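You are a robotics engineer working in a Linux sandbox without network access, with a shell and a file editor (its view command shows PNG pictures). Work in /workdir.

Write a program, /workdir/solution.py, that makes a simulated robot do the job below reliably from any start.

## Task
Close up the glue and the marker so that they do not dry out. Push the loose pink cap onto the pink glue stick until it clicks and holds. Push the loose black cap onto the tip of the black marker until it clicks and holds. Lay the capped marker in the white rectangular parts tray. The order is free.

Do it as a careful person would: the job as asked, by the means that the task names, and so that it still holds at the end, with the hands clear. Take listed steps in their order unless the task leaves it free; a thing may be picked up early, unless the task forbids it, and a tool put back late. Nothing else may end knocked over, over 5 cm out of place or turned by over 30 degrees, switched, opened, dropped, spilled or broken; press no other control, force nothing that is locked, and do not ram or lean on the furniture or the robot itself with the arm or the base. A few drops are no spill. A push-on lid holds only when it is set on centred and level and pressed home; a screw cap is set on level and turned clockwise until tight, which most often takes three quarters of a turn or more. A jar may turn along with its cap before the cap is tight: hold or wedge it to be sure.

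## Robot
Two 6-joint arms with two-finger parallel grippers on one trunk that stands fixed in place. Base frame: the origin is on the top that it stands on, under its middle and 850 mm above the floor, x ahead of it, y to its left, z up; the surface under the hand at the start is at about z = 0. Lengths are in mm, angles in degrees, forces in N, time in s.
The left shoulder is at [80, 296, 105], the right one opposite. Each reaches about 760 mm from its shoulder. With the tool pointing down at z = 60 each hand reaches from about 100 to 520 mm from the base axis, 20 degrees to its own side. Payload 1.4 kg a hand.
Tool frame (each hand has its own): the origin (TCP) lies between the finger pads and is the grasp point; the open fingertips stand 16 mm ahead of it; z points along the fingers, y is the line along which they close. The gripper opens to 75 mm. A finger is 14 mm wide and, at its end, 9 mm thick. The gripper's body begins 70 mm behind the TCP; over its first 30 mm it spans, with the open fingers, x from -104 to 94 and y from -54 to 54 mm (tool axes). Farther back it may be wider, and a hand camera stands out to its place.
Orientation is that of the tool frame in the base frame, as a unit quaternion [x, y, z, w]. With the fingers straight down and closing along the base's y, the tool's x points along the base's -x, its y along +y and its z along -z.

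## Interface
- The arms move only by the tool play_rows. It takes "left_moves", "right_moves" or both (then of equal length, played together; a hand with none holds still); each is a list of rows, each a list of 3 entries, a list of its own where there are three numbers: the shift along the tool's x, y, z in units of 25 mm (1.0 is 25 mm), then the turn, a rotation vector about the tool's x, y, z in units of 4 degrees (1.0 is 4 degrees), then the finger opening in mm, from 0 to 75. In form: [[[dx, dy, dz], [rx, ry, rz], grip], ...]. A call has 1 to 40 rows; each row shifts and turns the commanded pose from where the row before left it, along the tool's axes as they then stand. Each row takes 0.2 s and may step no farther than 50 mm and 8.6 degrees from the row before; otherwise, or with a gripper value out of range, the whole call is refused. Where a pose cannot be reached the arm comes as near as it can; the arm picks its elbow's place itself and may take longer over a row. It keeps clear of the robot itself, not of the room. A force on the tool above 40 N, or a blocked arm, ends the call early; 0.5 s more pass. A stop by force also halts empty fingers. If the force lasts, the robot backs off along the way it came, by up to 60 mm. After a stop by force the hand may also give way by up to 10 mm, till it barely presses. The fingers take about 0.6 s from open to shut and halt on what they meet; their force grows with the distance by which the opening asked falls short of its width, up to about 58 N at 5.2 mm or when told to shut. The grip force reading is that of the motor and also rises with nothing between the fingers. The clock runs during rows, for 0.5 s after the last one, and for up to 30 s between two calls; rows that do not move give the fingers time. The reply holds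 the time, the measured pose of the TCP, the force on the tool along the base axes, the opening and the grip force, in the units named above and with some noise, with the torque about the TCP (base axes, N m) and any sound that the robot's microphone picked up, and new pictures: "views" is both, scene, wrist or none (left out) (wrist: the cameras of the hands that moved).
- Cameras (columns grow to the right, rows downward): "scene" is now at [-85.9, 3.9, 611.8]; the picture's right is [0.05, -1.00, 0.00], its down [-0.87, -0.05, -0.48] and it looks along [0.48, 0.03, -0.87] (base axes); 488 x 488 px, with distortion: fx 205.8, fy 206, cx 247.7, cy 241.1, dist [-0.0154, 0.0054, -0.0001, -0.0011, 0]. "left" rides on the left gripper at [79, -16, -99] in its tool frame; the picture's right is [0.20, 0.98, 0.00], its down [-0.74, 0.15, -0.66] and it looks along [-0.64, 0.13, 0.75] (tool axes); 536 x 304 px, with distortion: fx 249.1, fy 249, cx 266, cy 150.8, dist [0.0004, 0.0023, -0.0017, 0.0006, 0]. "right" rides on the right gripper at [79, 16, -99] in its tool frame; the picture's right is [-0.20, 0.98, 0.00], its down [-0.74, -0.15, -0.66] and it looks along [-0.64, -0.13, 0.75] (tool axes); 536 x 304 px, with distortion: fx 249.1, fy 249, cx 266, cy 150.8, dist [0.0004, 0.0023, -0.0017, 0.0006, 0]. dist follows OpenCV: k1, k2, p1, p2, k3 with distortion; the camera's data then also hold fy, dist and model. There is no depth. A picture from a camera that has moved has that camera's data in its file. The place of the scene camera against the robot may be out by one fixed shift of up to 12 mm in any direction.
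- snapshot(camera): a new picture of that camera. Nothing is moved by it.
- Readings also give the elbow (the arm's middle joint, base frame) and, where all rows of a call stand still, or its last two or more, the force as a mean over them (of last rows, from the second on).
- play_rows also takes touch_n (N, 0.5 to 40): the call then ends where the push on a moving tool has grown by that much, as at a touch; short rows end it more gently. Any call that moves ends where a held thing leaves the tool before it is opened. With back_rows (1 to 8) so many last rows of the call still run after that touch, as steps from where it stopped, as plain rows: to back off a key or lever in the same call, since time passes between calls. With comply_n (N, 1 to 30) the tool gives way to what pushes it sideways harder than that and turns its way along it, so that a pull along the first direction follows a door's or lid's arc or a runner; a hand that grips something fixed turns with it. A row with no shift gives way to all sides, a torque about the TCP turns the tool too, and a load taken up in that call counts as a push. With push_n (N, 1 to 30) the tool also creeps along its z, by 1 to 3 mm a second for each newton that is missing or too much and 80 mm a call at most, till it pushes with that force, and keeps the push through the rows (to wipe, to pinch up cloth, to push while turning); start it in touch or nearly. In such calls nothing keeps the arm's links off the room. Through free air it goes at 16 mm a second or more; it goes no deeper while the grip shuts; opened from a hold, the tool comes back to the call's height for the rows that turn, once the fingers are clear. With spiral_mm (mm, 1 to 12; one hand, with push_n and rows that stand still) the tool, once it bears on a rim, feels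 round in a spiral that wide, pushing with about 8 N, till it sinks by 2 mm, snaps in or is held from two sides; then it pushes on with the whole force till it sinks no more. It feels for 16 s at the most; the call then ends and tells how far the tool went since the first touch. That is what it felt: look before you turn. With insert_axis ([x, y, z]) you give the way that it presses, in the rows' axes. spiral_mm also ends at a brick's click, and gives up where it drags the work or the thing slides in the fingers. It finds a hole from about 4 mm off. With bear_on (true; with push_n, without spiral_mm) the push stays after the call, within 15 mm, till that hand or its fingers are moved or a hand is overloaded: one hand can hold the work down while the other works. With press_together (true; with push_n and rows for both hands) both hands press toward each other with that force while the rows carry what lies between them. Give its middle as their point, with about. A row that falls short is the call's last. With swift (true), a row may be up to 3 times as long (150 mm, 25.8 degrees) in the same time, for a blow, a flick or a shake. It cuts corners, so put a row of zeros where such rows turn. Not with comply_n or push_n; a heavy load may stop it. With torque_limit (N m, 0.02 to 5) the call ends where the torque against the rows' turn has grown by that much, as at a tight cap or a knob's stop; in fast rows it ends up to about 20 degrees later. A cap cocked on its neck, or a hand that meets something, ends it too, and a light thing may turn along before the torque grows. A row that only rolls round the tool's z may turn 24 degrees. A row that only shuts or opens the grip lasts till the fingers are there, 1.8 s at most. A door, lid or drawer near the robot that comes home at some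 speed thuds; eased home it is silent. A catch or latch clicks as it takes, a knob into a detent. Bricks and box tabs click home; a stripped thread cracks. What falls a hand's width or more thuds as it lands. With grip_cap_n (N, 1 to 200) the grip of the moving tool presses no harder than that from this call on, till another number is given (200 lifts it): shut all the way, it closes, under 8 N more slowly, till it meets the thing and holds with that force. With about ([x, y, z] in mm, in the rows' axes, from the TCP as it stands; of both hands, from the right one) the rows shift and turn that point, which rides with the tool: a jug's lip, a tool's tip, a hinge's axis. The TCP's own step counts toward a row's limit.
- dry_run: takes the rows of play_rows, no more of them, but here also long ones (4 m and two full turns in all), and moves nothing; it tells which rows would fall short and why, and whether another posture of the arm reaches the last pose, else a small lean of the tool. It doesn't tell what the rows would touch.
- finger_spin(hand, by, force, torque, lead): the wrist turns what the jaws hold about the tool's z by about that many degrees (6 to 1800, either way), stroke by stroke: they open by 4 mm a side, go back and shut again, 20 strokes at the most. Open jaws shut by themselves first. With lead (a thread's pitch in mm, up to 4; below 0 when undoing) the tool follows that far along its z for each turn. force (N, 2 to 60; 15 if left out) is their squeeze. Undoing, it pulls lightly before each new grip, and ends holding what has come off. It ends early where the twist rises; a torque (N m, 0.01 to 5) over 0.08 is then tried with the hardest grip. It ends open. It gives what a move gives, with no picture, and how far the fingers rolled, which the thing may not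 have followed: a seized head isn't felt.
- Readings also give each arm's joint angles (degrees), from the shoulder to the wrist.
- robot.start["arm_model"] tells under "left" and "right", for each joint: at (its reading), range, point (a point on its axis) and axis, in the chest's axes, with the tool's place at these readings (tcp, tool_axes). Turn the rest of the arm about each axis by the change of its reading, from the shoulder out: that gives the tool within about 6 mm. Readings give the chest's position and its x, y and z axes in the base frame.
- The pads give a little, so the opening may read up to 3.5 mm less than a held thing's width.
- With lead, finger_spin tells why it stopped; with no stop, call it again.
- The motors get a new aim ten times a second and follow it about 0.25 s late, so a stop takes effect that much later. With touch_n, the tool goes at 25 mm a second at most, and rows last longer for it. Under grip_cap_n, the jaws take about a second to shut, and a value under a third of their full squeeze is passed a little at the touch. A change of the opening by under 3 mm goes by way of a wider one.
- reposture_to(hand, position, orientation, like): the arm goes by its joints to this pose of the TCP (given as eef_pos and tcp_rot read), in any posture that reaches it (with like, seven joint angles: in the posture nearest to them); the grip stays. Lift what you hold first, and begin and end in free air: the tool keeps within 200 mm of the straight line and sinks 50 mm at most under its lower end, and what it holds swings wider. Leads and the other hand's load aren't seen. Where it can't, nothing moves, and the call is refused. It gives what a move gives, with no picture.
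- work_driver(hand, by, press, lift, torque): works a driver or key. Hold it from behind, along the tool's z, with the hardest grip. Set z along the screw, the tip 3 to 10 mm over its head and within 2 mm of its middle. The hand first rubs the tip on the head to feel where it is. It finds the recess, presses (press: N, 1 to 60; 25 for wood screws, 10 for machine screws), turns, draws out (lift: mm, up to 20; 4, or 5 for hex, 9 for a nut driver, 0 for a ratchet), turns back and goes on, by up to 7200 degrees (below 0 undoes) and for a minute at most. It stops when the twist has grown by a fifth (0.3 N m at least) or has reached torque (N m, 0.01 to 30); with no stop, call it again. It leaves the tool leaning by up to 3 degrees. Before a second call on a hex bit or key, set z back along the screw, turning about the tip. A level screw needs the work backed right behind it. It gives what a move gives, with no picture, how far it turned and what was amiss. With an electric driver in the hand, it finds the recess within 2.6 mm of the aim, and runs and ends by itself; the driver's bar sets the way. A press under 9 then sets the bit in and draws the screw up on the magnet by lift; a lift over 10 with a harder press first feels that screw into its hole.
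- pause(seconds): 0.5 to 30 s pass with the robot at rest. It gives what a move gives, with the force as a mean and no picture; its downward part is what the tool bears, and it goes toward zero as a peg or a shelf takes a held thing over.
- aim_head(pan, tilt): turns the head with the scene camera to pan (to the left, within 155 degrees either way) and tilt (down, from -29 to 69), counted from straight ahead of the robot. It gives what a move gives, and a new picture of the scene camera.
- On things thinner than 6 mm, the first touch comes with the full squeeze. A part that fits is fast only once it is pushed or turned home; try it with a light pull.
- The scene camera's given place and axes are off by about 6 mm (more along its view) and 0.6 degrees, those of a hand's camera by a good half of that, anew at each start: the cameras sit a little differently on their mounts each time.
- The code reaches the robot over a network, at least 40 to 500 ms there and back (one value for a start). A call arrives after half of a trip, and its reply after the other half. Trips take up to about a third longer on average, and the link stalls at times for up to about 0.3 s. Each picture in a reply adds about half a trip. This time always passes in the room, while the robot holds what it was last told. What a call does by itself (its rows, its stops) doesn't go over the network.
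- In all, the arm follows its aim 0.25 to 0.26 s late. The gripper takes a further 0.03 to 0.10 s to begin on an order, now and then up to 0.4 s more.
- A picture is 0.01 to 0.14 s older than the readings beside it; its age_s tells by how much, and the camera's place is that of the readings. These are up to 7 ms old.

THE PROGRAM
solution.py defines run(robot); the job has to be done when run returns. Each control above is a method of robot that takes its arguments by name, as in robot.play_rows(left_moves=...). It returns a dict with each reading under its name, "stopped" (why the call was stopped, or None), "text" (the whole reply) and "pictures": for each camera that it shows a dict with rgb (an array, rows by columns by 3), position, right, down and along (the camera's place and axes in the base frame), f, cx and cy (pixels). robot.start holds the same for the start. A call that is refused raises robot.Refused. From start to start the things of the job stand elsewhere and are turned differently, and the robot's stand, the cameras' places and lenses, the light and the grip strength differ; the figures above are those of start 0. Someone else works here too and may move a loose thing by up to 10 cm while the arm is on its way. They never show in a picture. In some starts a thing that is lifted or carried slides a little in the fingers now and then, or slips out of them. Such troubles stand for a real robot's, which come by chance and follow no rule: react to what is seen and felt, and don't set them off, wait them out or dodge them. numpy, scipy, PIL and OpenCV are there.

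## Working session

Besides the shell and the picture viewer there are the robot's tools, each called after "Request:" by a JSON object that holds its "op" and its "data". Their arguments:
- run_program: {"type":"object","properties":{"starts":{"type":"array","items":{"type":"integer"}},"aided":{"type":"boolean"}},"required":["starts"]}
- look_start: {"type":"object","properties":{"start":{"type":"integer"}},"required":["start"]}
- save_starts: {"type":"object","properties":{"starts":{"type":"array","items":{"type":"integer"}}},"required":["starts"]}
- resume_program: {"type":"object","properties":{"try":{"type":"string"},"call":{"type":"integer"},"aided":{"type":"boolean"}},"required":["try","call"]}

Start 0 reads:
time_s: 0.0
left_eef_pos: [389.1, 219.0, 132.3]
left_tcp_rot: [0.003, 1.0, -0.004, 0.002]
left_wrist_force: [-0.9, 1.0, 0.1]
left_moment: [0.0, 0.01, 0.03]
left_opening: 75.1
left_grasp_force: 0.1
left_joint angles: [12.2, 24.5, 0.0, 73.0, 82.2, 89.6, 11.8]
left_elbow: [188.2, 271.4, 344.1]
right_eef_pos: [398.1, -297.4, 131.0]
right_tcp_rot: [0.003, 1.0, 0.003, 0.001]
right_wrist_force: [0.4, 0.4, 0.3]
right_moment: [0.0, 0.01, -0.03]
right_opening: 74.8
right_grasp_force: 0.0
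right_joint angles: [0.2, 24.8, 0.0, 72.8, 82.2, 89.6, 0.5]
right_elbow: [189.7, -301.3, 343.9]
chest position: [0.2, 0.1, 105.0]
chest axes: [[1.0, 0.0, 0.0], [0.0, 1.0, 0.0], [0.0, 0.0, 1.0]]
head pan, tilt: [3.1, 61.0]
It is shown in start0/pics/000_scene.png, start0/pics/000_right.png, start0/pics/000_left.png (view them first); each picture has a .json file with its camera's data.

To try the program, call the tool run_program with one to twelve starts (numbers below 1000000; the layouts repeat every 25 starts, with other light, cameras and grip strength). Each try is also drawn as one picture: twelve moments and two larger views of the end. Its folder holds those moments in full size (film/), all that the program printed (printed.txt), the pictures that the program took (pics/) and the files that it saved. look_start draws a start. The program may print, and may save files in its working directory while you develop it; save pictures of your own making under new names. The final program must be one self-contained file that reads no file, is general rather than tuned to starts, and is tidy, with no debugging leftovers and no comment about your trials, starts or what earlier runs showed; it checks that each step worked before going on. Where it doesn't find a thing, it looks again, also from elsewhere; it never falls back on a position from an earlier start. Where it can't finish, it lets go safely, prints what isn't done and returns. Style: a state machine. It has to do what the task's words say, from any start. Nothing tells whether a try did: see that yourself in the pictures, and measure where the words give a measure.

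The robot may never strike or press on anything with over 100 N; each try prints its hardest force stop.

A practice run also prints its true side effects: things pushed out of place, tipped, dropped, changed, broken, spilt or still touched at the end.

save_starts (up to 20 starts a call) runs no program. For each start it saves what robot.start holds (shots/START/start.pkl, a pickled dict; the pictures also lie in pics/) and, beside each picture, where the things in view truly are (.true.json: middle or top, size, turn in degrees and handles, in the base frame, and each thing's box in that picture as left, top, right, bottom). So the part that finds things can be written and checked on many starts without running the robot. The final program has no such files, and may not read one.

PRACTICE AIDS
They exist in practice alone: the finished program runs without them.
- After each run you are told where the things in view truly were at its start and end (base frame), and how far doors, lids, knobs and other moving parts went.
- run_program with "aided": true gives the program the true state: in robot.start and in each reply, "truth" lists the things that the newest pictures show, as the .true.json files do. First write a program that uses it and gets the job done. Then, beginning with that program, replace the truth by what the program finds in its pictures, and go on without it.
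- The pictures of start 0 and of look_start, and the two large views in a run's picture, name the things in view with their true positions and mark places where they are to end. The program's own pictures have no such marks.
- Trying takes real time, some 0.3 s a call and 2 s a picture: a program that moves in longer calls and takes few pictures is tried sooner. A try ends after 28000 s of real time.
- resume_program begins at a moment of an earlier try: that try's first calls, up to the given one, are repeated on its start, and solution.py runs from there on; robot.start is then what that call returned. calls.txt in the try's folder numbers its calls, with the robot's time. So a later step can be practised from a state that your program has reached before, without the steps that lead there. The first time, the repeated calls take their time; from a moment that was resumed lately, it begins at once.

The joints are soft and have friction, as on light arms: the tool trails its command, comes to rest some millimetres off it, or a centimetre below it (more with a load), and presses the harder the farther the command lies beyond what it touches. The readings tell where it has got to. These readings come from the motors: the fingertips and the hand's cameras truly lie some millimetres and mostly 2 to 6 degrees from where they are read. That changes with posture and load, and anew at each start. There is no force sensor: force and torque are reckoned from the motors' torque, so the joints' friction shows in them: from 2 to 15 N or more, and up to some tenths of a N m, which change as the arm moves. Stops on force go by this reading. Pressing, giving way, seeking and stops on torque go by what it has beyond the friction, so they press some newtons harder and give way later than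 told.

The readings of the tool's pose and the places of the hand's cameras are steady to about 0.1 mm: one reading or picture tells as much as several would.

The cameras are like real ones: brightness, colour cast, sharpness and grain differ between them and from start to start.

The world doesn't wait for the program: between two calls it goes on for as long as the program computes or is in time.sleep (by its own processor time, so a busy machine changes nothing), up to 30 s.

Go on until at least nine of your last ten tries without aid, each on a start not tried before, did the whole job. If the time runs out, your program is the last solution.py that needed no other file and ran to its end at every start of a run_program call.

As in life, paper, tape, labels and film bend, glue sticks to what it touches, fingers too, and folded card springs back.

```bash
cd /workdir; ls -laR . | head -50; cat start0/pics/*.json; nproc; free -g; python3 -c "import cv2, scipy, numpy, sys; print(cv2.__version__, scipy.__version__, numpy.__version__, sys.version)"; pip list 2>/dev/null
```

```text
.:
total 16
drwxr-xr-x  4 agent agent 4096 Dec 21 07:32 .
drwxr-xr-x 22 root  root  4096 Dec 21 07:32 ..
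drwxr-xr-x  2 agent agent 4096 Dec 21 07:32 pics
drwxr-xr-x  3 agent agent 4096 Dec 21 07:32 start0

./pics:
total 8
drwxr-xr-x 2 agent agent 4096 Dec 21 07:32 .
drwxr-xr-x 4 agent agent 4096 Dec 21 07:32 ..

./start0:
total 12
drwxr-xr-x 3 agent agent 4096 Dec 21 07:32 .
drwxr-xr-x 4 agent agent 4096 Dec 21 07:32 ..
drwxr-xr-x 2 agent agent 4096 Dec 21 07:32 pics

./start0/pics:
total 720
drwxr-xr-x 2 agent agent   4096 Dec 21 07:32 .
drwxr-xr-x 3 agent agent   4096 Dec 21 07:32 ..
-rw-r--r-- 1 agent agent    274 Jan  1  1970 000_left.json
-rw-r--r-- 1 agent agent 205615 Jan  1  1970 000_left.png
-rw-r--r-- 1 agent agent    275 Jan  1  1970 000_right.json
-rw-r--r-- 1 agent agent 196850 Jan  1  1970 000_right.png
-rw-r--r-- 1 agent agent    272 Jan  1  1970 000_scene.json
-rw-r--r-- 1 agent agent 305303 Jan  1  1970 000_scene.png
{"position": [310.0, 202.1, 231.7], "right": [-0.1983, 0.9801, -0.0077], "down": [0.7369, 0.1543, 0.6581], "along": [0.6462, 0.1248, -0.7529], "f": 249.1, "cx": 266.0, "cy": 150.8, "fy": 249.0, "dist": [0.0004, 0.0023, -0.0017, 0.0006, 0], "model": "radial", "age_s": 0.023}{"position": [318.3, -281.1, 230.0], "right": [0.2061, 0.9786, 0.0063], "down": [0.7366, -0.1593, 0.6574], "along": [0.6443, -0.1308, -0.7535], "f": 249.1, "cx": 266.0, "cy": 150.8, "fy": 249.0, "dist": [0.0004, 0.0023, -0.0017, 0.0006, 0], "model": "radial", "age_s": 0.043}{"position": [-85.9, 3.9, 611.8], "right": [0.0536, -0.9986, 0.0], "down": [-0.8733, -0.0469, -0.4849], "along": [0.4842, 0.026, -0.8745], "f": 205.8, "cx": 247.7, "cy": 241.1, "fy": 206.0, "dist": [-0.0154, 0.0054, -0.0001, -0.0011, 0], "model": "radial", "age_s": 0.029}2
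               total        used        free      shared  buff/cache   available
Mem:               3           0           3           0           0           3
Swap:              0           0           0
4.12.0 1.16.1 2.3.5 3.13.15 (main, Aug  5 2026, 12:25:43) [GCC 15.3.0]
```

View /workdir/start0/pics/000_scene.png

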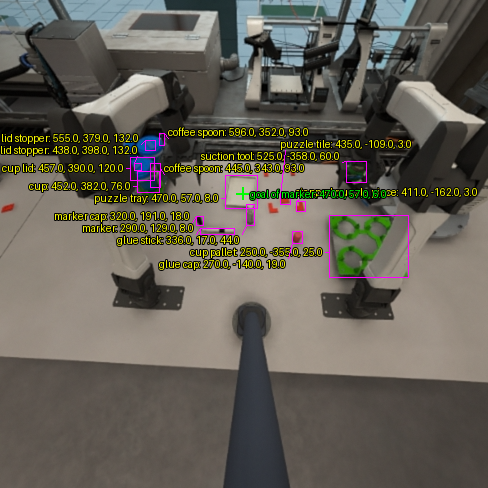

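View /workdir/start0/pics/000_right.png

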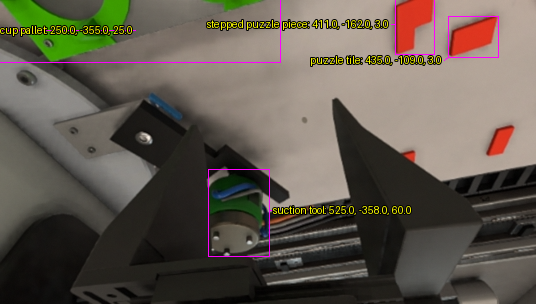

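View /workdir/start0/pics/000_left.png

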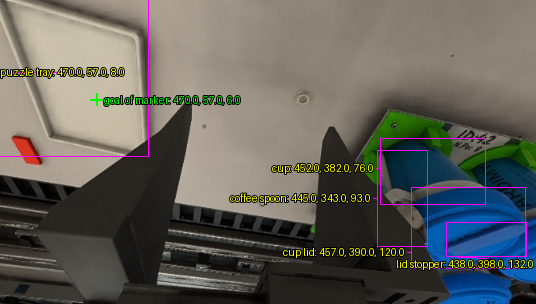

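Request:
{"op": "save_starts", "data": {"starts": [0,1,2,3,4,5,6,7,8,9,10,11]}}

```text
shots/0: start.pkl, pics/000_scene.true.json, pics/000_right.true.json, pics/000_left.true.json
shots/1: start.pkl, pics/000_scene.true.json, pics/000_right.true.json, pics/000_left.true.json
shots/2: start.pkl, pics/000_scene.true.json, pics/000_right.true.json, pics/000_left.true.json
shots/3: start.pkl, pics/000_scene.true.json, pics/000_right.true.json, pics/000_left.true.json
shots/4: start.pkl, pics/000_scene.true.json, pics/000_right.true.json, pics/000_left.true.json
shots/5: start.pkl, pics/000_scene.true.json, pics/000_right.true.json, pics/000_left.true.json
shots/6: start.pkl, pics/000_scene.true.json, pics/000_right.true.json, pics/000_left.true.json
shots/7: start.pkl, pics/000_scene.true.json, pics/000_right.true.json, pics/000_left.true.json
shots/8: start.pkl, pics/000_scene.true.json, pics/000_right.true.json, pics/000_left.true.json
shots/9: start.pkl, pics/000_scene.true.json, pics/000_right.true.json, pics/000_left.true.json
shots/10: start.pkl, pics/000_scene.true.json, pics/000_right.true.json, pics/000_left.true.json
shots/11: start.pkl, pics/000_scene.true.json, pics/000_right.true.json, pics/000_left.true.json
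```

```bash
cd /workdir; ls -R shots/0; cat shots/0/pics/000_scene.true.json; echo; python3 -c "
import pickle
s=pickle.load(open('shots/0/start.pkl','rb'))
def show(d,ind=0):
    for k,v in d.items():
        if isinstance(v,dict):
            print(' '*ind,k,':'); show(v,ind+2)
        elif hasattr(v,'shape'): print(' '*ind,k,'arr',v.shape, v if v.size<20 else '')
        else: print(' '*ind,k,repr(v))
show(s)
"
```

```text
shots/0:
pics
start.pkl

shots/0/pics:
000_left.json
000_left.png
000_left.true.json
000_right.json
000_right.png
000_right.true.json
000_scene.json
000_scene.png
000_scene.true.json
{"time_s": 0.0, "things": [{"name": "glue stick", "centre": [336.0, 17.0, 44.0], "size": [25.0, 25.0, 88.0], "yaw": -61.0, "tilt": 0, "foot_top_z": [0.0, 88.0], "box": [246, 204, 254, 225]}, {"name": "marker", "centre": [290.0, 129.0, 8.0], "size": [16.0, 16.0, 117.0], "yaw": 0.0, "tilt": 90, "foot_top_z": [-3.0, 19.0], "box": [200, 228, 234, 234]}, {"name": "piece tray", "top": [470.0, 57.0, 6.0], "size": [142.0, 102.0], "yaw": 178.0}, {"name": "coffee spoon", "centre": [445.0, 343.0, 93.0], "size": [113.0, 30.0, 19.0], "yaw": -111.0, "tilt": 90, "foot_top_z": [37.0, 150.0], "box": [150, 163, 160, 187]}, {"name": "marker cap", "centre": [320.0, 191.0, 18.0], "size": [19.0, 16.0, 35.0], "yaw": -90.0, "tilt": 0, "foot_top_z": [0.0, 35.0], "box": [196, 216, 203, 225]}, {"name": "suction tool", "centre": [525.0, -358.0, 60.0], "size": [81.0, 66.0, 92.0], "yaw": -152.0, "tilt": 0, "foot_top_z": [14.0, 106.0], "box": [346, 161, 366, 182]}, {"name": "cup lid", "centre": [457.0, 390.0, 120.0], "size": [92.0, 98.0, 20.0], "yaw": -100.0, "tilt": 0, "foot_top_z": [110.0, 130.0], "box": [130, 157, 154, 180]}, {"name": "stepped puzzle piece", "centre": [411.0, -162.0, 3.0], "size":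 [42.0, 29.0, 6.0], "yaw": -174.0, "tilt": 0, "foot_top_z": [0.0, 6.0], "box": [296, 201, 305, 211]}, {"name": "lid stopper", "centre": [438.0, 398.0, 132.0], "handles": [[421.0, 407.0, 132.0]], "moves": "turns", "axis": [0.0, 0.0, 1.0], "pivot": [453.0, 390.0, 132.0], "now": 0.0, "shut_open": [0.0, 80.0], "box": [134, 163, 141, 170]}, {"name": "cup pallet", "centre": [250.0, -355.0, 25.0], "size": [203.0, 213.0, 51.0], "yaw": -90.0, "tilt": 0, "foot_top_z": [0.0, 51.0], "box": [329, 215, 408, 277]}, {"name": "cup", "centre": [452.0, 382.0, 76.0], "size": [99.0, 82.0, 95.0], "yaw": -100.0, "tilt": 0, "foot_top_z": [28.0, 124.0], "box": [137, 171, 159, 192]}, {"name": "puzzle tray", "centre": [470.0, 57.0, 8.0], "size": [150.0, 110.0, 12.0], "yaw": 178.0, "tilt": 1, "foot_top_z": [0.0, 16.0], "box": [225, 175, 257, 208]}, {"name": "puzzle tile", "centre": [435.0, -109.0, 3.0], "size": [34.0, 24.0, 6.0], "yaw": -84.0, "tilt": 0, "foot_top_z": [0.0, 6.0], "box": [280, 197, 290, 204]}, {"name": "glue cap", "centre": [270.0, -140.0, 19.0], "size": [25.0, 25.0, 37.0], "yaw": -90.0, "tilt": 0, "foot_top_z": [0.0, 37.0], "box": [292, 231, 302, 243]}, {"name": "lid stopper", "centre": [555.0, 379.0, 132.0], "handles": [[541.0, 367.0, 132.0]], "moves": "turns", "axis": [0.0, 0.0, 1.0], "pivot": [568.0, 391.0, 132.0], "now": 0.0, "shut_open": [0.0, 80.0], "box": [145, 140, 155, 150]}, {"name": "coffee spoon", "centre": [596.0, 352.0, 93.0], "size": [113.0, 30.0, 19.0], "yaw": -67.0, "tilt": 90, "foot_top_z": [37.0, 150.0], "box": [159, 133, 164, 145]}]}
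 stopped None
 text 'time_s: 0.0\nleft_eef_pos: [389.1, 219.0, 132.3]\nleft_tcp_rot: [0.003, 1.0, -0.004, 0.002]\nleft_wrist_force: [-0.9, 1.0, 0.1]\nleft_moment: [0.0, 0.01, 0.03]\nleft_opening: 75.1\nleft_grasp_force: 0.1\nleft_joint angles: [12.2, 24.5, 0.0, 73.0, 82.2, 89.6, 11.8]\nleft_elbow: [188.2, 271.4, 344.1]\nright_eef_pos: [398.1, -297.4, 131.0]\nright_tcp_rot: [0.003, 1.0, 0.003, 0.001]\nright_wrist_force: [0.4, 0.4, 0.3]\nright_moment: [0.0, 0.01, -0.03]\nright_opening: 74.8\nright_grasp_force: 0.0\nright_joint angles: [0.2, 24.8, 0.0, 72.8, 82.2, 89.6, 0.5]\nright_elbow: [189.7, -301.3, 343.9]\nchest position: [0.2, 0.1, 105.0]\nchest axes: [[1.0, 0.0, 0.0], [0.0, 1.0, 0.0], [0.0, 0.0, 1.0]]\nhead pan, tilt: [3.1, 61.0]'
 time_s 0.0
 left_eef_pos [389.1, 219.0, 132.3]
 left_tcp_rot [0.003, 1.0, -0.004, 0.002]
 left_wrist_force [-0.9, 1.0, 0.1]
 left_moment [0.0, 0.01, 0.03]
 left_opening 75.1
 left_grasp_force 0.1
 left_joint angles [12.2, 24.5, 0.0, 73.0, 82.2, 89.6, 11.8]
 left_elbow [188.2, 271.4, 344.1]
 right_eef_pos [398.1, -297.4, 131.0]
 right_tcp_rot [0.003, 1.0, 0.003, 0.001]
 right_wrist_force [0.4, 0.4, 0.3]
 right_moment [0.0, 0.01, -0.03]
 right_opening 74.8
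 right_grasp_force 0.0
 right_joint angles [0.2, 24.8, 0.0, 72.8, 82.2, 89.6, 0.5]
 right_elbow [189.7, -301.3, 343.9]
 chest position [0.2, 0.1, 105.0]
 chest axes [[1.0, 0.0, 0.0], [0.0, 1.0, 0.0], [0.0, 0.0, 1.0]]
 head pan, tilt [3.1, 61.0]
 pictures :
   scene :
     position arr (3,) [-85.9   3.9 611.8]
     right arr (3,) [ 0.0536 -0.9986  0.    ]
     down arr (3,) [-0.8733 -0.0469 -0.4849]
     along arr (3,) [ 0.4842  0.026  -0.8745]
     f 205.8
     cx 247.7
     cy 241.1
     fy 206.0
     dist arr (5,) [-0.0154  0.0054 -0.0001 -0.0011  0.    ]
     model 'radial'
     age_s 0.029
     rgb arr (488, 488, 3) 
   right :
     position arr (3,) [ 318.3 -281.1  230. ]
     right arr (3,) [0.2061 0.9786 0.0063]
     down arr (3,) [ 0.7366 -0.1593  0.6574]
     along arr (3,) [ 0.6443 -0.1308 -0.7535]
     f 249.1
     cx 266.0
     cy 150.8
     fy 249.0
     dist arr (5,) [ 0.0004  0.0023 -0.0017  0.0006  0.    ]
     model 'radial'
     age_s 0.043
     rgb arr (304, 536, 3) 
   left :
     position arr (3,) [310.  202.1 231.7]
     right arr (3,) [-0.1983  0.9801 -0.0077]
     down arr (3,) [0.7369 0.1543 0.6581]
     along arr (3,) [ 0.6462  0.1248 -0.7529]
     f 249.1
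     cx 266.0
     cy 150.8
     fy 249.0
     dist arr (5,) [ 0.0004  0.0023 -0.0017  0.0006  0.    ]
     model 'radial'
     age_s 0.023
     rgb arr (304, 536, 3) 
 arm_model :
   left :
     at [12.15, 24.55, 0.0, 72.96, 82.19, 89.65, 11.81]
     range [[-148.0, 173.0], [-88.0, 118.0], [0.0, 0.0], [2.0, 175.0], [-88.0, 88.0], [2.0, 178.0], [-118.0, 118.0]]
     point [[60.0, 300.0, -40.9], [79.5, 295.8, 0.0], [79.5, 295.8, 0.0], [186.8, 272.7, 240.2], [431.9, 219.9, 267.6], [470.9, 211.5, 193.9], [432.4, 219.6, 158.3]]
     axis [[0.0, 0.0, -1.0], [0.2105, 0.9776, 0.0], [0.0, 0.0, 0.0], [0.2105, 0.9776, 0.0], [0.2105, 0.9776, 0.0], [0.9776, -0.2105, 0.0052], [-0.0038, 0.0071, 1.0]]
     slides [False, False, False, False, False, False, False]
     tcp [388.9, 218.9, 27.2]
     tool_axes [[-1.0, 0.006, -0.0038], [0.006, 1.0, -0.0071], [0.0038, -0.0071, -1.0]]
   right :
     at [0.2, 24.81, 0.0, 72.85, 82.2, 89.64, 0.46]
     range [[-148.0, 173.0], [-88.0, 118.0], [0.0, 0.0], [2.0, 175.0], [-88.0, 88.0], [2.0, 178.0], [-118.0, 118.0]]
     point [[60.0, -300.0, -40.9], [80.0, -299.9, 0.0], [80.0, -299.9, 0.0], [190.8, -299.5, 239.7], [441.6, -298.6, 266.5], [481.3, -298.5, 192.6], [441.8, -298.4, 157.2]]
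     axis [[0.0, 0.0, 1.0], [-0.0036, 1.0, 0.0], [0.0, 0.0, 0.0], [-0.0036, 1.0, 0.0], [-0.0036, 1.0, 0.0], [-1.0, -0.0036, -0.0024], [0.0024, 0.0062, -1.0]]
     slides [False, False, False, False, False, False, False]
     tcp [398.2, -297.4, 26.1]
     tool_axes [[-1.0, 0.0045, -0.0024], [0.0045, 1.0, 0.0062], [0.0024, 0.0062, -1.0]]
```

Request:
{"op": "save_starts", "data": {"starts": [12,13,14,15,16,17,18,19,20,21,22,23,24]}}

```text
shots/12: start.pkl, pics/000_scene.true.json, pics/000_right.true.json, pics/000_left.true.json
shots/13: start.pkl, pics/000_scene.true.json, pics/000_right.true.json, pics/000_left.true.json
shots/14: start.pkl, pics/000_scene.true.json, pics/000_right.true.json, pics/000_left.true.json
shots/15: start.pkl, pics/000_scene.true.json, pics/000_right.true.json, pics/000_left.true.json
shots/16: start.pkl, pics/000_scene.true.json, pics/000_right.true.json, pics/000_left.true.json
shots/17: start.pkl, pics/000_scene.true.json, pics/000_right.true.json, pics/000_left.true.json
shots/18: start.pkl, pics/000_scene.true.json, pics/000_right.true.json, pics/000_left.true.json
shots/19: start.pkl, pics/000_scene.true.json, pics/000_right.true.json, pics/000_left.true.json
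shots/20: start.pkl, pics/000_scene.true.json, pics/000_right.true.json, pics/000_left.true.json
shots/21: start.pkl, pics/000_scene.true.json, pics/000_right.true.json, pics/000_left.true.json
shots/22: start.pkl, pics/000_scene.true.json, pics/000_right.true.json, pics/000_left.true.json
shots/23: start.pkl, pics/000_scene.true.json, pics/000_right.true.json, pics/000_left.true.json
shots/24: start.pkl, pics/000_scene.true.json, pics/000_right.true.json, pics/000_left.true.json
```

```bash
cd /workdir; python3 -c "
import json,pickle
for i in range(25):
    t=json.load(open(f'shots/{i}/pics/000_scene.true.json'))
    s=pickle.load(open(f'shots/{i}/start.pkl','rb'))
    print('---',i,s['left_eef_pos'],s['right_eef_pos'],s['head pan, tilt'],s['pictures']['scene']['position'],s['pictures']['scene']['f'], s['chest position'])
    for th in t['things']:
        if th['name'] in ('glue stick','marker','marker cap','glue cap','puzzle tray'):
            print('   ',th['name'],th['centre'],th['size'],th['yaw'],th['tilt'],th['foot_top_z'])
    print('    others', [(th['name'],th.get('centre',[0,0])[:2]) for th in t['things'] if th['name'] not in ('glue stick','marker','marker cap','glue cap','puzzle tray','lid stopper','coffee spoon','cup lid','piece tray')])
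"
python3 -c "
import cv2,pickle,numpy as np
ims=[]
for i in range(12):
    s=pickle.load(open(f'shots/{i}/start.pkl','rb'))
    im=s['pictures']['scene']['rgb'][120:320,110:410,::-1]
    im=cv2.resize(im,None,fx=2,fy=2,interpolation=cv2.INTER_CUBIC)
    cv2.putText(im,str(i),(5,25),0,1,(0,255,255),2)
    ims.append(im)
cv2.imwrite('/tmp/m.png',np.vstack([np.hstack(ims[i:i+3]) for i in range(0,12,3)]))
"
```

```text
--- 0 [389.1, 219.0, 132.3] [398.1, -297.4, 131.0] [3.1, 61.0] [-85.9   3.9 611.8] 205.8 [0.2, 0.1, 105.0]
    glue stick [336.0, 17.0, 44.0] [25.0, 25.0, 88.0] -61.0 0 [0.0, 88.0]
    marker [290.0, 129.0, 8.0] [16.0, 16.0, 117.0] 0.0 90 [-3.0, 19.0]
    marker cap [320.0, 191.0, 18.0] [19.0, 16.0, 35.0] -90.0 0 [0.0, 35.0]
    puzzle tray [470.0, 57.0, 8.0] [150.0, 110.0, 12.0] 178.0 1 [0.0, 16.0]
    glue cap [270.0, -140.0, 19.0] [25.0, 25.0, 37.0] -90.0 0 [0.0, 37.0]
    others [('suction tool', [525.0, -358.0]), ('stepped puzzle piece', [411.0, -162.0]), ('cup pallet', [250.0, -355.0]), ('cup', [452.0, 382.0]), ('puzzle tile', [435.0, -109.0])]
--- 1 [397.9, 297.2, 132.1] [398.8, -297.7, 131.0] [15.4, 50.5] [-75.2  23.4 626.7] 238.4 [0.1, 0.1, 105.0]
    glue stick [197.0, 53.0, 44.0] [25.0, 25.0, 88.0] -48.0 0 [0.0, 88.0]
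    marker [290.0, 179.0, 8.0] [16.0, 16.0, 117.0] 0.0 90 [-3.0, 19.0]
    marker cap [320.0, 241.0, 18.0] [19.0, 16.0, 35.0] -90.0 0 [0.0, 35.0]
    others [('suction tool', [525.0, -308.0]), ('cup', [452.0, 432.0]), ('cup pallet', [250.0, -305.0]), ('stepped puzzle piece', [411.0, -112.0]), ('cup', [573.0, 434.0]), ('cup pallet', [510.0, 494.0])]
--- 2 [388.2, 219.2, 130.7] [399.5, -297.9, 130.4] [7.4, 45.0] [-66.9  12.1 635.4] 214.2 [-0.0, -0.0, 105.1]
    glue stick [291.0, 39.0, 44.0] [25.0, 25.0, 88.0] 74.0 0 [0.0, 88.0]
    marker [290.0, 129.0, 8.0] [16.0, 16.0, 117.0] 0.0 90 [-3.0, 19.0]
    marker cap [320.0, 191.0, 18.0] [19.0, 16.0, 35.0] -90.0 0 [0.0, 35.0]
    puzzle tray [497.0, 194.0, 6.0] [150.0, 110.0, 12.0] -6.0 0 [0.0, 12.0]
    glue cap [270.0, -140.0, 19.0] [25.0, 25.0, 37.0] -90.0 0 [0.0, 37.0]
    others [('suction tool', [525.0, -358.0]), ('stepped puzzle piece', [411.0, -162.0]), ('cup', [452.0, 382.0]), ('cup pallet', [250.0, -355.0]), ('puzzle tile', [435.0, -109.0])]
--- 3 [388.2, 219.8, 139.1] [398.7, -297.4, 131.1] [-7.2, 51.9] [-74.4 -10.8 624.6] 204.9 [0.1, 0.0, 105.0]
    glue stick [282.0, -82.0, 44.0] [25.0, 25.0, 88.0] 154.0 0 [0.0, 88.0]
    marker [290.0, 79.0, 8.0] [16.0, 16.0, 117.0] 0.0 90 [-3.0, 19.0]
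    marker cap [320.0, 141.0, 18.0] [19.0, 16.0, 35.0] -90.0 0 [0.0, 35.0]
    glue cap [270.0, -190.0, 19.0] [25.0, 25.0, 37.0] -90.0 0 [0.0, 37.0]
    puzzle tray [541.0, 150.0, 6.0] [150.0, 110.0, 12.0] 26.0 0 [0.0, 12.0]
    others [('cup', [452.0, 332.0]), ('stepped puzzle piece', [411.0, -212.0]), ('suction tool', [525.0, -408.0]), ('puzzle tile', [435.0, -159.0]), ('cup pallet', [250.0, -405.0]), ('L-shaped puzzle piece', [399.0, -114.0])]
--- 4 [389.2, 219.1, 131.8] [398.7, -298.3, 131.2] [-0.3, 52.0] [-7.390e+01 -4.000e-01  6.244e+02] 214.5 [-0.1, 0.1, 104.9]
    glue stick [159.0, 36.0, 44.0] [25.0, 25.0, 88.0] -120.0 0 [0.0, 88.0]
    marker [290.0, 129.0, 8.0] [16.0, 16.0, 117.0] 0.0 90 [-3.0, 19.0]
    marker cap [320.0, 191.0, 18.0] [19.0, 16.0, 35.0] -90.0 0 [0.0, 35.0]
    glue cap [270.0, -140.0, 19.0] [25.0, 25.0, 37.0] -90.0 0 [0.0, 37.0]
    others [('suction tool', [525.0, -358.0]), ('stepped puzzle piece', [411.0, -162.0]), ('cup', [452.0, 382.0]), ('cup pallet', [250.0, -355.0]), ('puzzle tile', [435.0, -109.0])]
--- 5 [389.0, 219.3, 132.0] [398.4, -297.4, 131.2] [-10.5, 52.8] [-76.3 -15.4 623.2] 250.7 [-0.1, -0.1, 104.9]
    glue stick [182.0, -41.0, 44.0] [25.0, 25.0, 88.0] -88.0 0 [0.0, 88.0]
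    marker [290.0, 79.0, 8.0] [16.0, 16.0, 117.0] 0.0 90 [-3.0, 19.0]
    marker cap [320.0, 141.0, 18.0] [19.0, 16.0, 35.0] -90.0 0 [0.0, 35.0]
    puzzle tray [435.0, 108.0, 8.0] [150.0, 110.0, 12.0] -142.0 2 [0.0, 16.0]
    glue cap [270.0, -190.0, 19.0] [25.0, 25.0, 37.0] -90.0 0 [0.0, 37.0]
    others [('cup', [452.0, 332.0]), ('stepped puzzle piece', [411.0, -212.0]), ('suction tool', [525.0, -408.0]), ('puzzle tile', [435.0, -159.0]), ('cup pallet', [250.0, -405.0])]
--- 6 [388.7, 219.3, 132.5] [400.1, -297.8, 130.6] [-6.4, 59.6] [-84.4  -8.5 613.6] 198.5 [-0.2, -0.0, 104.9]
    glue stick [303.0, -30.0, 44.0] [25.0, 25.0, 88.0] -14.0 0 [0.0, 88.0]
    marker [290.0, 129.0, 8.0] [16.0, 16.0, 117.0] 0.0 90 [-3.0, 19.0]
    marker cap [320.0, 191.0, 18.0] [19.0, 16.0, 35.0] -90.0 0 [0.0, 35.0]
    puzzle tray [554.0, 145.0, 6.0] [150.0, 110.0, 12.0] -100.0 0 [0.0, 13.0]
    glue cap [270.0, -140.0, 19.0] [25.0, 25.0, 37.0] -90.0 0 [0.0, 37.0]
    others [('suction tool', [525.0, -358.0]), ('stepped puzzle piece', [411.0, -162.0]), ('cup', [452.0, 382.0]), ('cup pallet', [250.0, -355.0]), ('puzzle tile', [435.0, -109.0])]
--- 7 [388.0, 219.4, 140.1] [398.7, -297.6, 131.1] [-3.6, 51.3] [-73.3  -5.3 625.3] 245.7 [-0.1, 0.1, 105.0]
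    glue stick [201.0, 16.0, 44.0] [25.0, 25.0, 88.0] -45.0 0 [0.0, 88.0]
    marker [290.0, 129.0, 8.0] [16.0, 16.0, 117.0] 0.0 90 [-3.0, 19.0]
    marker cap [320.0, 191.0, 18.0] [19.0, 16.0, 35.0] -90.0 0 [0.0, 35.0]
    glue cap [270.0, -140.0, 19.0] [25.0, 25.0, 37.0] -90.0 0 [0.0, 37.0]
    puzzle tray [577.0, 163.0, 6.0] [150.0, 110.0, 12.0] -173.0 0 [0.0, 12.0]
    others [('suction tool', [525.0, -358.0]), ('stepped puzzle piece', [411.0, -162.0]), ('cup pallet', [250.0, -355.0]), ('cup', [452.0, 382.0]), ('puzzle tile', [435.0, -109.0])]
--- 8 [398.6, 297.1, 128.6] [400.0, -298.1, 130.7] [4.3, 46.8] [-68.2   7.  632.5] 198.9 [0.1, 0.0, 104.9]
    glue stick [309.0, 33.0, 44.0] [25.0, 25.0, 88.0] 144.0 0 [0.0, 88.0]
    marker [290.0, 179.0, 8.0] [16.0, 16.0, 117.0] 0.0 90 [-3.0, 19.0]
    puzzle tray [441.0, 264.0, 8.0] [150.0, 110.0, 12.0] 117.0 1 [0.0, 16.0]
    marker cap [320.0, 241.0, 18.0] [19.0, 16.0, 35.0] -90.0 0 [0.0, 35.0]
    others [('suction tool', [525.0, -308.0]), ('cup', [452.0, 432.0]), ('cup pallet', [250.0, -305.0]), ('stepped puzzle piece', [411.0, -112.0]), ('cup', [573.0, 434.0])]
--- 9 [399.5, 296.9, 119.3] [398.0, -297.2, 131.2] [19.3, 59.5] [-88.1  25.3 613.7] 216.5 [0.1, 0.0, 104.9]
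    glue stick [320.0, 62.0, 44.0] [25.0, 25.0, 88.0] -97.0 0 [0.0, 88.0]
    marker [290.0, 179.0, 8.0] [16.0, 16.0, 117.0] 0.0 90 [-3.0, 19.0]
    marker cap [320.0, 241.0, 18.0] [19.0, 16.0, 35.0] -90.0 0 [0.0, 35.0]
    puzzle tray [506.0, 122.0, 6.0] [150.0, 110.0, 12.0] 168.0 0 [0.0, 13.0]
    others [('suction tool', [525.0, -308.0]), ('cup', [452.0, 432.0]), ('cup pallet', [250.0, -305.0]), ('stepped puzzle piece', [411.0, -112.0]), ('cup', [573.0, 434.0]), ('cup pallet', [510.0, 494.0])]
--- 10 [397.1, 297.5, 148.9] [399.1, -298.0, 130.9] [7.1, 61.1] [-86.6   9.2 611.6] 204.8 [0.0, -0.1, 105.0]
    glue stick [162.0, -138.0, 44.0] [25.0, 25.0, 88.0] 10.0 0 [0.0, 88.0]
    marker [290.0, 129.0, 8.0] [16.0, 16.0, 117.0] 0.0 90 [-3.0, 19.0]
    marker cap [320.0, 191.0, 18.0] [19.0, 16.0, 35.0] -90.0 0 [0.0, 35.0]
    others [('cup', [452.0, 382.0]), ('suction tool', [525.0, -358.0]), ('stepped puzzle piece', [411.0, -162.0]), ('cup pallet', [250.0, -355.0]), ('cup', [573.0, 384.0])]
--- 11 [397.3, 297.4, 148.0] [399.3, -297.6, 131.1] [-12.0, 58.3] [-83.7 -16.3 615.4] 228.5 [-0.0, -0.1, 105.0]
    glue stick [157.0, -8.0, 44.0] [25.0, 25.0, 88.0] 27.0 0 [0.0, 88.0]
    marker [290.0, 79.0, 8.0] [16.0, 16.0, 117.0] 0.0 90 [-3.0, 19.0]
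    others [('cup', [452.0, 332.0]), ('stepped puzzle piece', [411.0, -212.0]), ('cup', [446.0, 452.0]), ('suction tool', [525.0, -408.0]), ('cup pallet', [510.0, 394.0])]
--- 12 [389.2, 218.7, 131.9] [399.1, -297.8, 131.0] [13.9, 54.9] [-79.9  19.9 620.2] 227.8 [-0.1, 0.1, 104.9]
    glue stick [315.0, -115.0, 44.0] [25.0, 25.0, 88.0] 44.0 0 [0.0, 88.0]
    marker [290.0, 129.0, 8.0] [16.0, 16.0, 117.0] 0.0 90 [-3.0, 19.0]
    marker cap [320.0, 191.0, 18.0] [19.0, 16.0, 35.0] -90.0 0 [0.0, 35.0]
    puzzle tray [506.0, 93.0, 6.0] [150.0, 110.0, 12.0] 123.0 0 [0.0, 13.0]
    glue cap [270.0, -140.0, 19.0] [25.0, 25.0, 37.0] -90.0 0 [0.0, 37.0]
    others [('suction tool', [525.0, -358.0]), ('stepped puzzle piece', [411.0, -162.0]), ('cup', [452.0, 382.0]), ('cup pallet', [250.0, -355.0]), ('puzzle tile', [435.0, -109.0])]
--- 13 [388.4, 219.6, 131.9] [398.2, -297.5, 130.9] [-11.1, 43.7] [-66.5 -18.3 637.5] 207.1 [-0.0, 0.1, 104.7]
    glue stick [283.0, -2.0, 44.0] [25.0, 25.0, 88.0] -64.0 0 [0.0, 88.0]
    marker [290.0, 129.0, 8.0] [16.0, 16.0, 117.0] 0.0 90 [-3.0, 19.0]
    marker cap [320.0, 191.0, 18.0] [19.0, 16.0, 35.0] -90.0 0 [0.0, 35.0]
    glue cap [270.0, -140.0, 19.0] [25.0, 25.0, 37.0] -90.0 0 [0.0, 37.0]
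    puzzle tray [567.0, 112.0, 8.0] [150.0, 110.0, 12.0] -13.0 2 [0.0, 16.0]
    others [('suction tool', [525.0, -358.0]), ('stepped puzzle piece', [411.0, -162.0]), ('cup', [452.0, 382.0]), ('cup pallet', [250.0, -355.0]), ('puzzle tile', [435.0, -109.0])]
--- 14 [398.1, 296.9, 141.2] [398.7, -297.7, 131.0] [-16.6, 58.4] [-85.5 -22.2 615.2] 197.6 [0.1, -0.2, 105.0]
    glue stick [217.0, -98.0, 44.0] [25.0, 25.0, 88.0] 171.0 0 [0.0, 88.0]
    marker [290.0, 79.0, 8.0] [16.0, 16.0, 117.0] 0.0 90 [-3.0, 19.0]
    others [('cup', [452.0, 332.0]), ('stepped puzzle piece', [411.0, -212.0]), ('cup', [446.0, 452.0]), ('suction tool', [525.0, -408.0]), ('cup pallet', [510.0, 394.0])]
--- 15 [388.5, 219.5, 132.0] [397.9, -298.0, 131.1] [-10.2, 45.3] [-67.9 -16.5 634.9] 211.0 [-0.1, -0.1, 104.9]
    glue stick [348.0, -103.0, 44.0] [25.0, 25.0, 88.0] -15.0 0 [0.0, 88.0]
    marker [290.0, 129.0, 8.0] [16.0, 16.0, 117.0] 0.0 90 [-3.0, 19.0]
    marker cap [320.0, 191.0, 18.0] [19.0, 16.0, 35.0] -90.0 0 [0.0, 35.0]
    puzzle tray [517.0, 140.0, 6.0] [150.0, 110.0, 12.0] 30.0 0 [0.0, 12.0]
    glue cap [270.0, -140.0, 19.0] [25.0, 25.0, 37.0] -90.0 0 [0.0, 37.0]
    others [('suction tool', [525.0, -358.0]), ('stepped puzzle piece', [411.0, -162.0]), ('cup', [452.0, 382.0]), ('cup pallet', [250.0, -355.0]), ('puzzle tile', [435.0, -109.0])]
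--- 16 [399.0, 297.0, 123.0] [398.4, -297.6, 131.3] [15.6, 50.4] [-75.2  23.7 626.8] 219.5 [-0.1, 0.0, 105.0]
    glue stick [167.0, -6.0, 44.0] [25.0, 25.0, 88.0] 172.0 0 [0.0, 88.0]
    marker [290.0, 179.0, 8.0] [16.0, 16.0, 117.0] 0.0 90 [-3.0, 19.0]
    marker cap [320.0, 241.0, 18.0] [19.0, 16.0, 35.0] -90.0 0 [0.0, 35.0]
    puzzle tray [501.0, 246.0, 6.0] [150.0, 110.0, 12.0] 61.0 0 [0.0, 12.0]
    others [('suction tool', [525.0, -308.0]), ('cup', [452.0, 432.0]), ('cup pallet', [250.0, -305.0]), ('stepped puzzle piece', [411.0, -112.0]), ('cup pallet', [510.0, 494.0])]
--- 17 [396.3, 297.3, 144.8] [399.6, -297.7, 131.1] [9.3, 61.4] [-87.5  11.9 611.3] 236.1 [-0.0, -0.0, 105.1]
    glue stick [345.0, 61.0, 44.0] [25.0, 25.0, 88.0] -18.0 0 [0.0, 88.0]
    marker [290.0, 129.0, 8.0] [16.0, 16.0, 117.0] 0.0 90 [-3.0, 19.0]
    puzzle tray [452.0, 220.0, 8.0] [150.0, 110.0, 12.0] -33.0 2 [0.0, 16.0]
    marker cap [320.0, 191.0, 18.0] [19.0, 16.0, 35.0] -90.0 0 [0.0, 35.0]
    others [('cup', [452.0, 382.0]), ('suction tool', [525.0, -358.0]), ('stepped puzzle piece', [411.0, -162.0]), ('cup pallet', [250.0, -355.0]), ('cup', [573.0, 384.0])]
--- 18 [388.2, 219.3, 137.0] [397.7, -297.6, 131.8] [5.0, 50.2] [-72.1   7.7 627.2] 215.8 [0.0, -0.1, 105.0]
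    glue stick [202.0, -58.0, 44.0] [25.0, 25.0, 88.0] -109.0 0 [0.0, 88.0]
    marker [290.0, 129.0, 8.0] [16.0, 16.0, 117.0] 0.0 90 [-3.0, 19.0]
    marker cap [320.0, 191.0, 18.0] [19.0, 16.0, 35.0] -90.0 0 [0.0, 35.0]
    puzzle tray [557.0, 170.0, 8.0] [150.0, 110.0, 12.0] 81.0 2 [0.0, 15.0]
    glue cap [270.0, -140.0, 19.0] [25.0, 25.0, 37.0] -90.0 0 [0.0, 37.0]
    others [('suction tool', [525.0, -358.0]), ('stepped puzzle piece', [411.0, -162.0]), ('cup pallet', [250.0, -355.0]), ('cup', [452.0, 382.0]), ('puzzle tile', [435.0, -109.0])]
--- 19 [388.5, 219.0, 131.6] [398.4, -297.2, 130.9] [8.4, 64.5] [-91.8  10.1 607.4] 224.7 [-0.0, 0.2, 104.9]
    glue stick [309.0, -183.0, 44.0] [25.0, 25.0, 88.0] 3.0 0 [0.0, 88.0]
    marker [290.0, 129.0, 8.0] [16.0, 16.0, 117.0] 0.0 90 [-3.0, 19.0]
    marker cap [320.0, 191.0, 18.0] [19.0, 16.0, 35.0] -90.0 0 [0.0, 35.0]
    puzzle tray [407.0, 51.0, 8.0] [150.0, 110.0, 12.0] -138.0 2 [0.0, 16.0]
    glue cap [270.0, -140.0, 19.0] [25.0, 25.0, 37.0] -90.0 0 [0.0, 37.0]
    others [('suction tool', [525.0, -358.0]), ('stepped puzzle piece', [411.0, -162.0]), ('cup pallet', [250.0, -355.0]), ('cup', [452.0, 382.0]), ('puzzle tile', [435.0, -109.0])]
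--- 20 [396.7, 297.4, 145.0] [398.6, -297.4, 131.1] [-5.8, 43.6] [-65.2  -9.6 637.7] 243.3 [0.2, -0.0, 105.0]
    glue stick [279.0, -244.0, 44.0] [25.0, 25.0, 88.0] -14.0 0 [0.0, 88.0]
    marker [290.0, 79.0, 8.0] [16.0, 16.0, 117.0] 0.0 90 [-3.0, 19.0]
    others [('cup', [452.0, 332.0]), ('stepped puzzle piece', [411.0, -212.0]), ('cup', [446.0, 452.0]), ('suction tool', [525.0, -408.0]), ('cup pallet', [510.0, 394.0])]
--- 21 [388.9, 219.3, 133.1] [398.2, -297.5, 131.0] [-7.3, 54.1] [-77.3 -10.6 621.2] 213.6 [0.0, 0.0, 105.2]
    glue stick [238.0, 4.0, 44.0] [25.0, 25.0, 88.0] -104.0 0 [0.0, 88.0]
    marker [290.0, 129.0, 8.0] [16.0, 16.0, 117.0] 0.0 90 [-3.0, 19.0]
    marker cap [320.0, 191.0, 18.0] [19.0, 16.0, 35.0] -90.0 0 [0.0, 35.0]
    glue cap [270.0, -140.0, 19.0] [25.0, 25.0, 37.0] -90.0 0 [0.0, 37.0]
    others [('suction tool', [525.0, -358.0]), ('stepped puzzle piece', [411.0, -162.0]), ('cup pallet', [250.0, -355.0]), ('cup', [452.0, 382.0]), ('puzzle tile', [435.0, -109.0])]
--- 22 [387.9, 219.0, 135.9] [398.2, -298.1, 130.8] [14.3, 53.8] [-78.8  20.8 621.8] 210.3 [-0.1, -0.2, 105.0]
    glue stick [188.0, -102.0, 44.0] [25.0, 25.0, 88.0] -154.0 0 [0.0, 88.0]
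    marker [290.0, 129.0, 8.0] [16.0, 16.0, 117.0] 0.0 90 [-3.0, 19.0]
    marker cap [320.0, 191.0, 18.0] [19.0, 16.0, 35.0] -90.0 0 [0.0, 35.0]
    glue cap [270.0, -140.0, 19.0] [25.0, 25.0, 37.0] -90.0 0 [0.0, 37.0]
    puzzle tray [572.0, 156.0, 8.0] [150.0, 110.0, 12.0] -17.0 2 [0.0, 16.0]
    others [('suction tool', [525.0, -358.0]), ('stepped puzzle piece', [411.0, -162.0]), ('cup pallet', [250.0, -355.0]), ('cup', [452.0, 382.0]), ('puzzle tile', [435.0, -109.0])]
--- 23 [388.8, 220.0, 134.0] [397.2, -297.6, 132.2] [15.4, 50.2] [-74.9  23.4 627.2] 192.5 [0.2, -0.1, 104.9]
    glue stick [340.0, -129.0, 44.0] [25.0, 25.0, 88.0] -68.0 0 [0.0, 88.0]
    marker [290.0, 129.0, 8.0] [16.0, 16.0, 117.0] 0.0 90 [-3.0, 19.0]
    marker cap [320.0, 191.0, 18.0] [19.0, 16.0, 35.0] -90.0 0 [0.0, 35.0]
    glue cap [270.0, -140.0, 19.0] [25.0, 25.0, 37.0] -90.0 0 [0.0, 37.0]
    puzzle tray [546.0, 95.0, 8.0] [150.0, 110.0, 12.0] -76.0 2 [0.0, 15.0]
    others [('suction tool', [525.0, -358.0]), ('stepped puzzle piece', [411.0, -162.0]), ('cup', [452.0, 382.0]), ('cup pallet', [250.0, -355.0]), ('puzzle tile', [435.0, -109.0])]
--- 24 [388.7, 219.8, 132.4] [398.9, -297.3, 130.9] [7.0, 60.3] [-85.4   9.1 612.7] 251.9 [0.1, -0.1, 105.1]
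    glue stick [187.0, 53.0, 44.0] [25.0, 25.0, 88.0] 140.0 0 [0.0, 88.0]
    marker [290.0, 129.0, 8.0] [16.0, 16.0, 117.0] 0.0 90 [-3.0, 19.0]
    marker cap [320.0, 191.0, 18.0] [19.0, 16.0, 35.0] -90.0 0 [0.0, 35.0]
    glue cap [270.0, -140.0, 19.0] [25.0, 25.0, 37.0] -90.0 0 [0.0, 37.0]
    others [('suction tool', [525.0, -358.0]), ('stepped puzzle piece', [411.0, -162.0]), ('cup', [452.0, 382.0]), ('cup pallet', [250.0, -355.0]), ('puzzle tile', [435.0, -109.0])]
```

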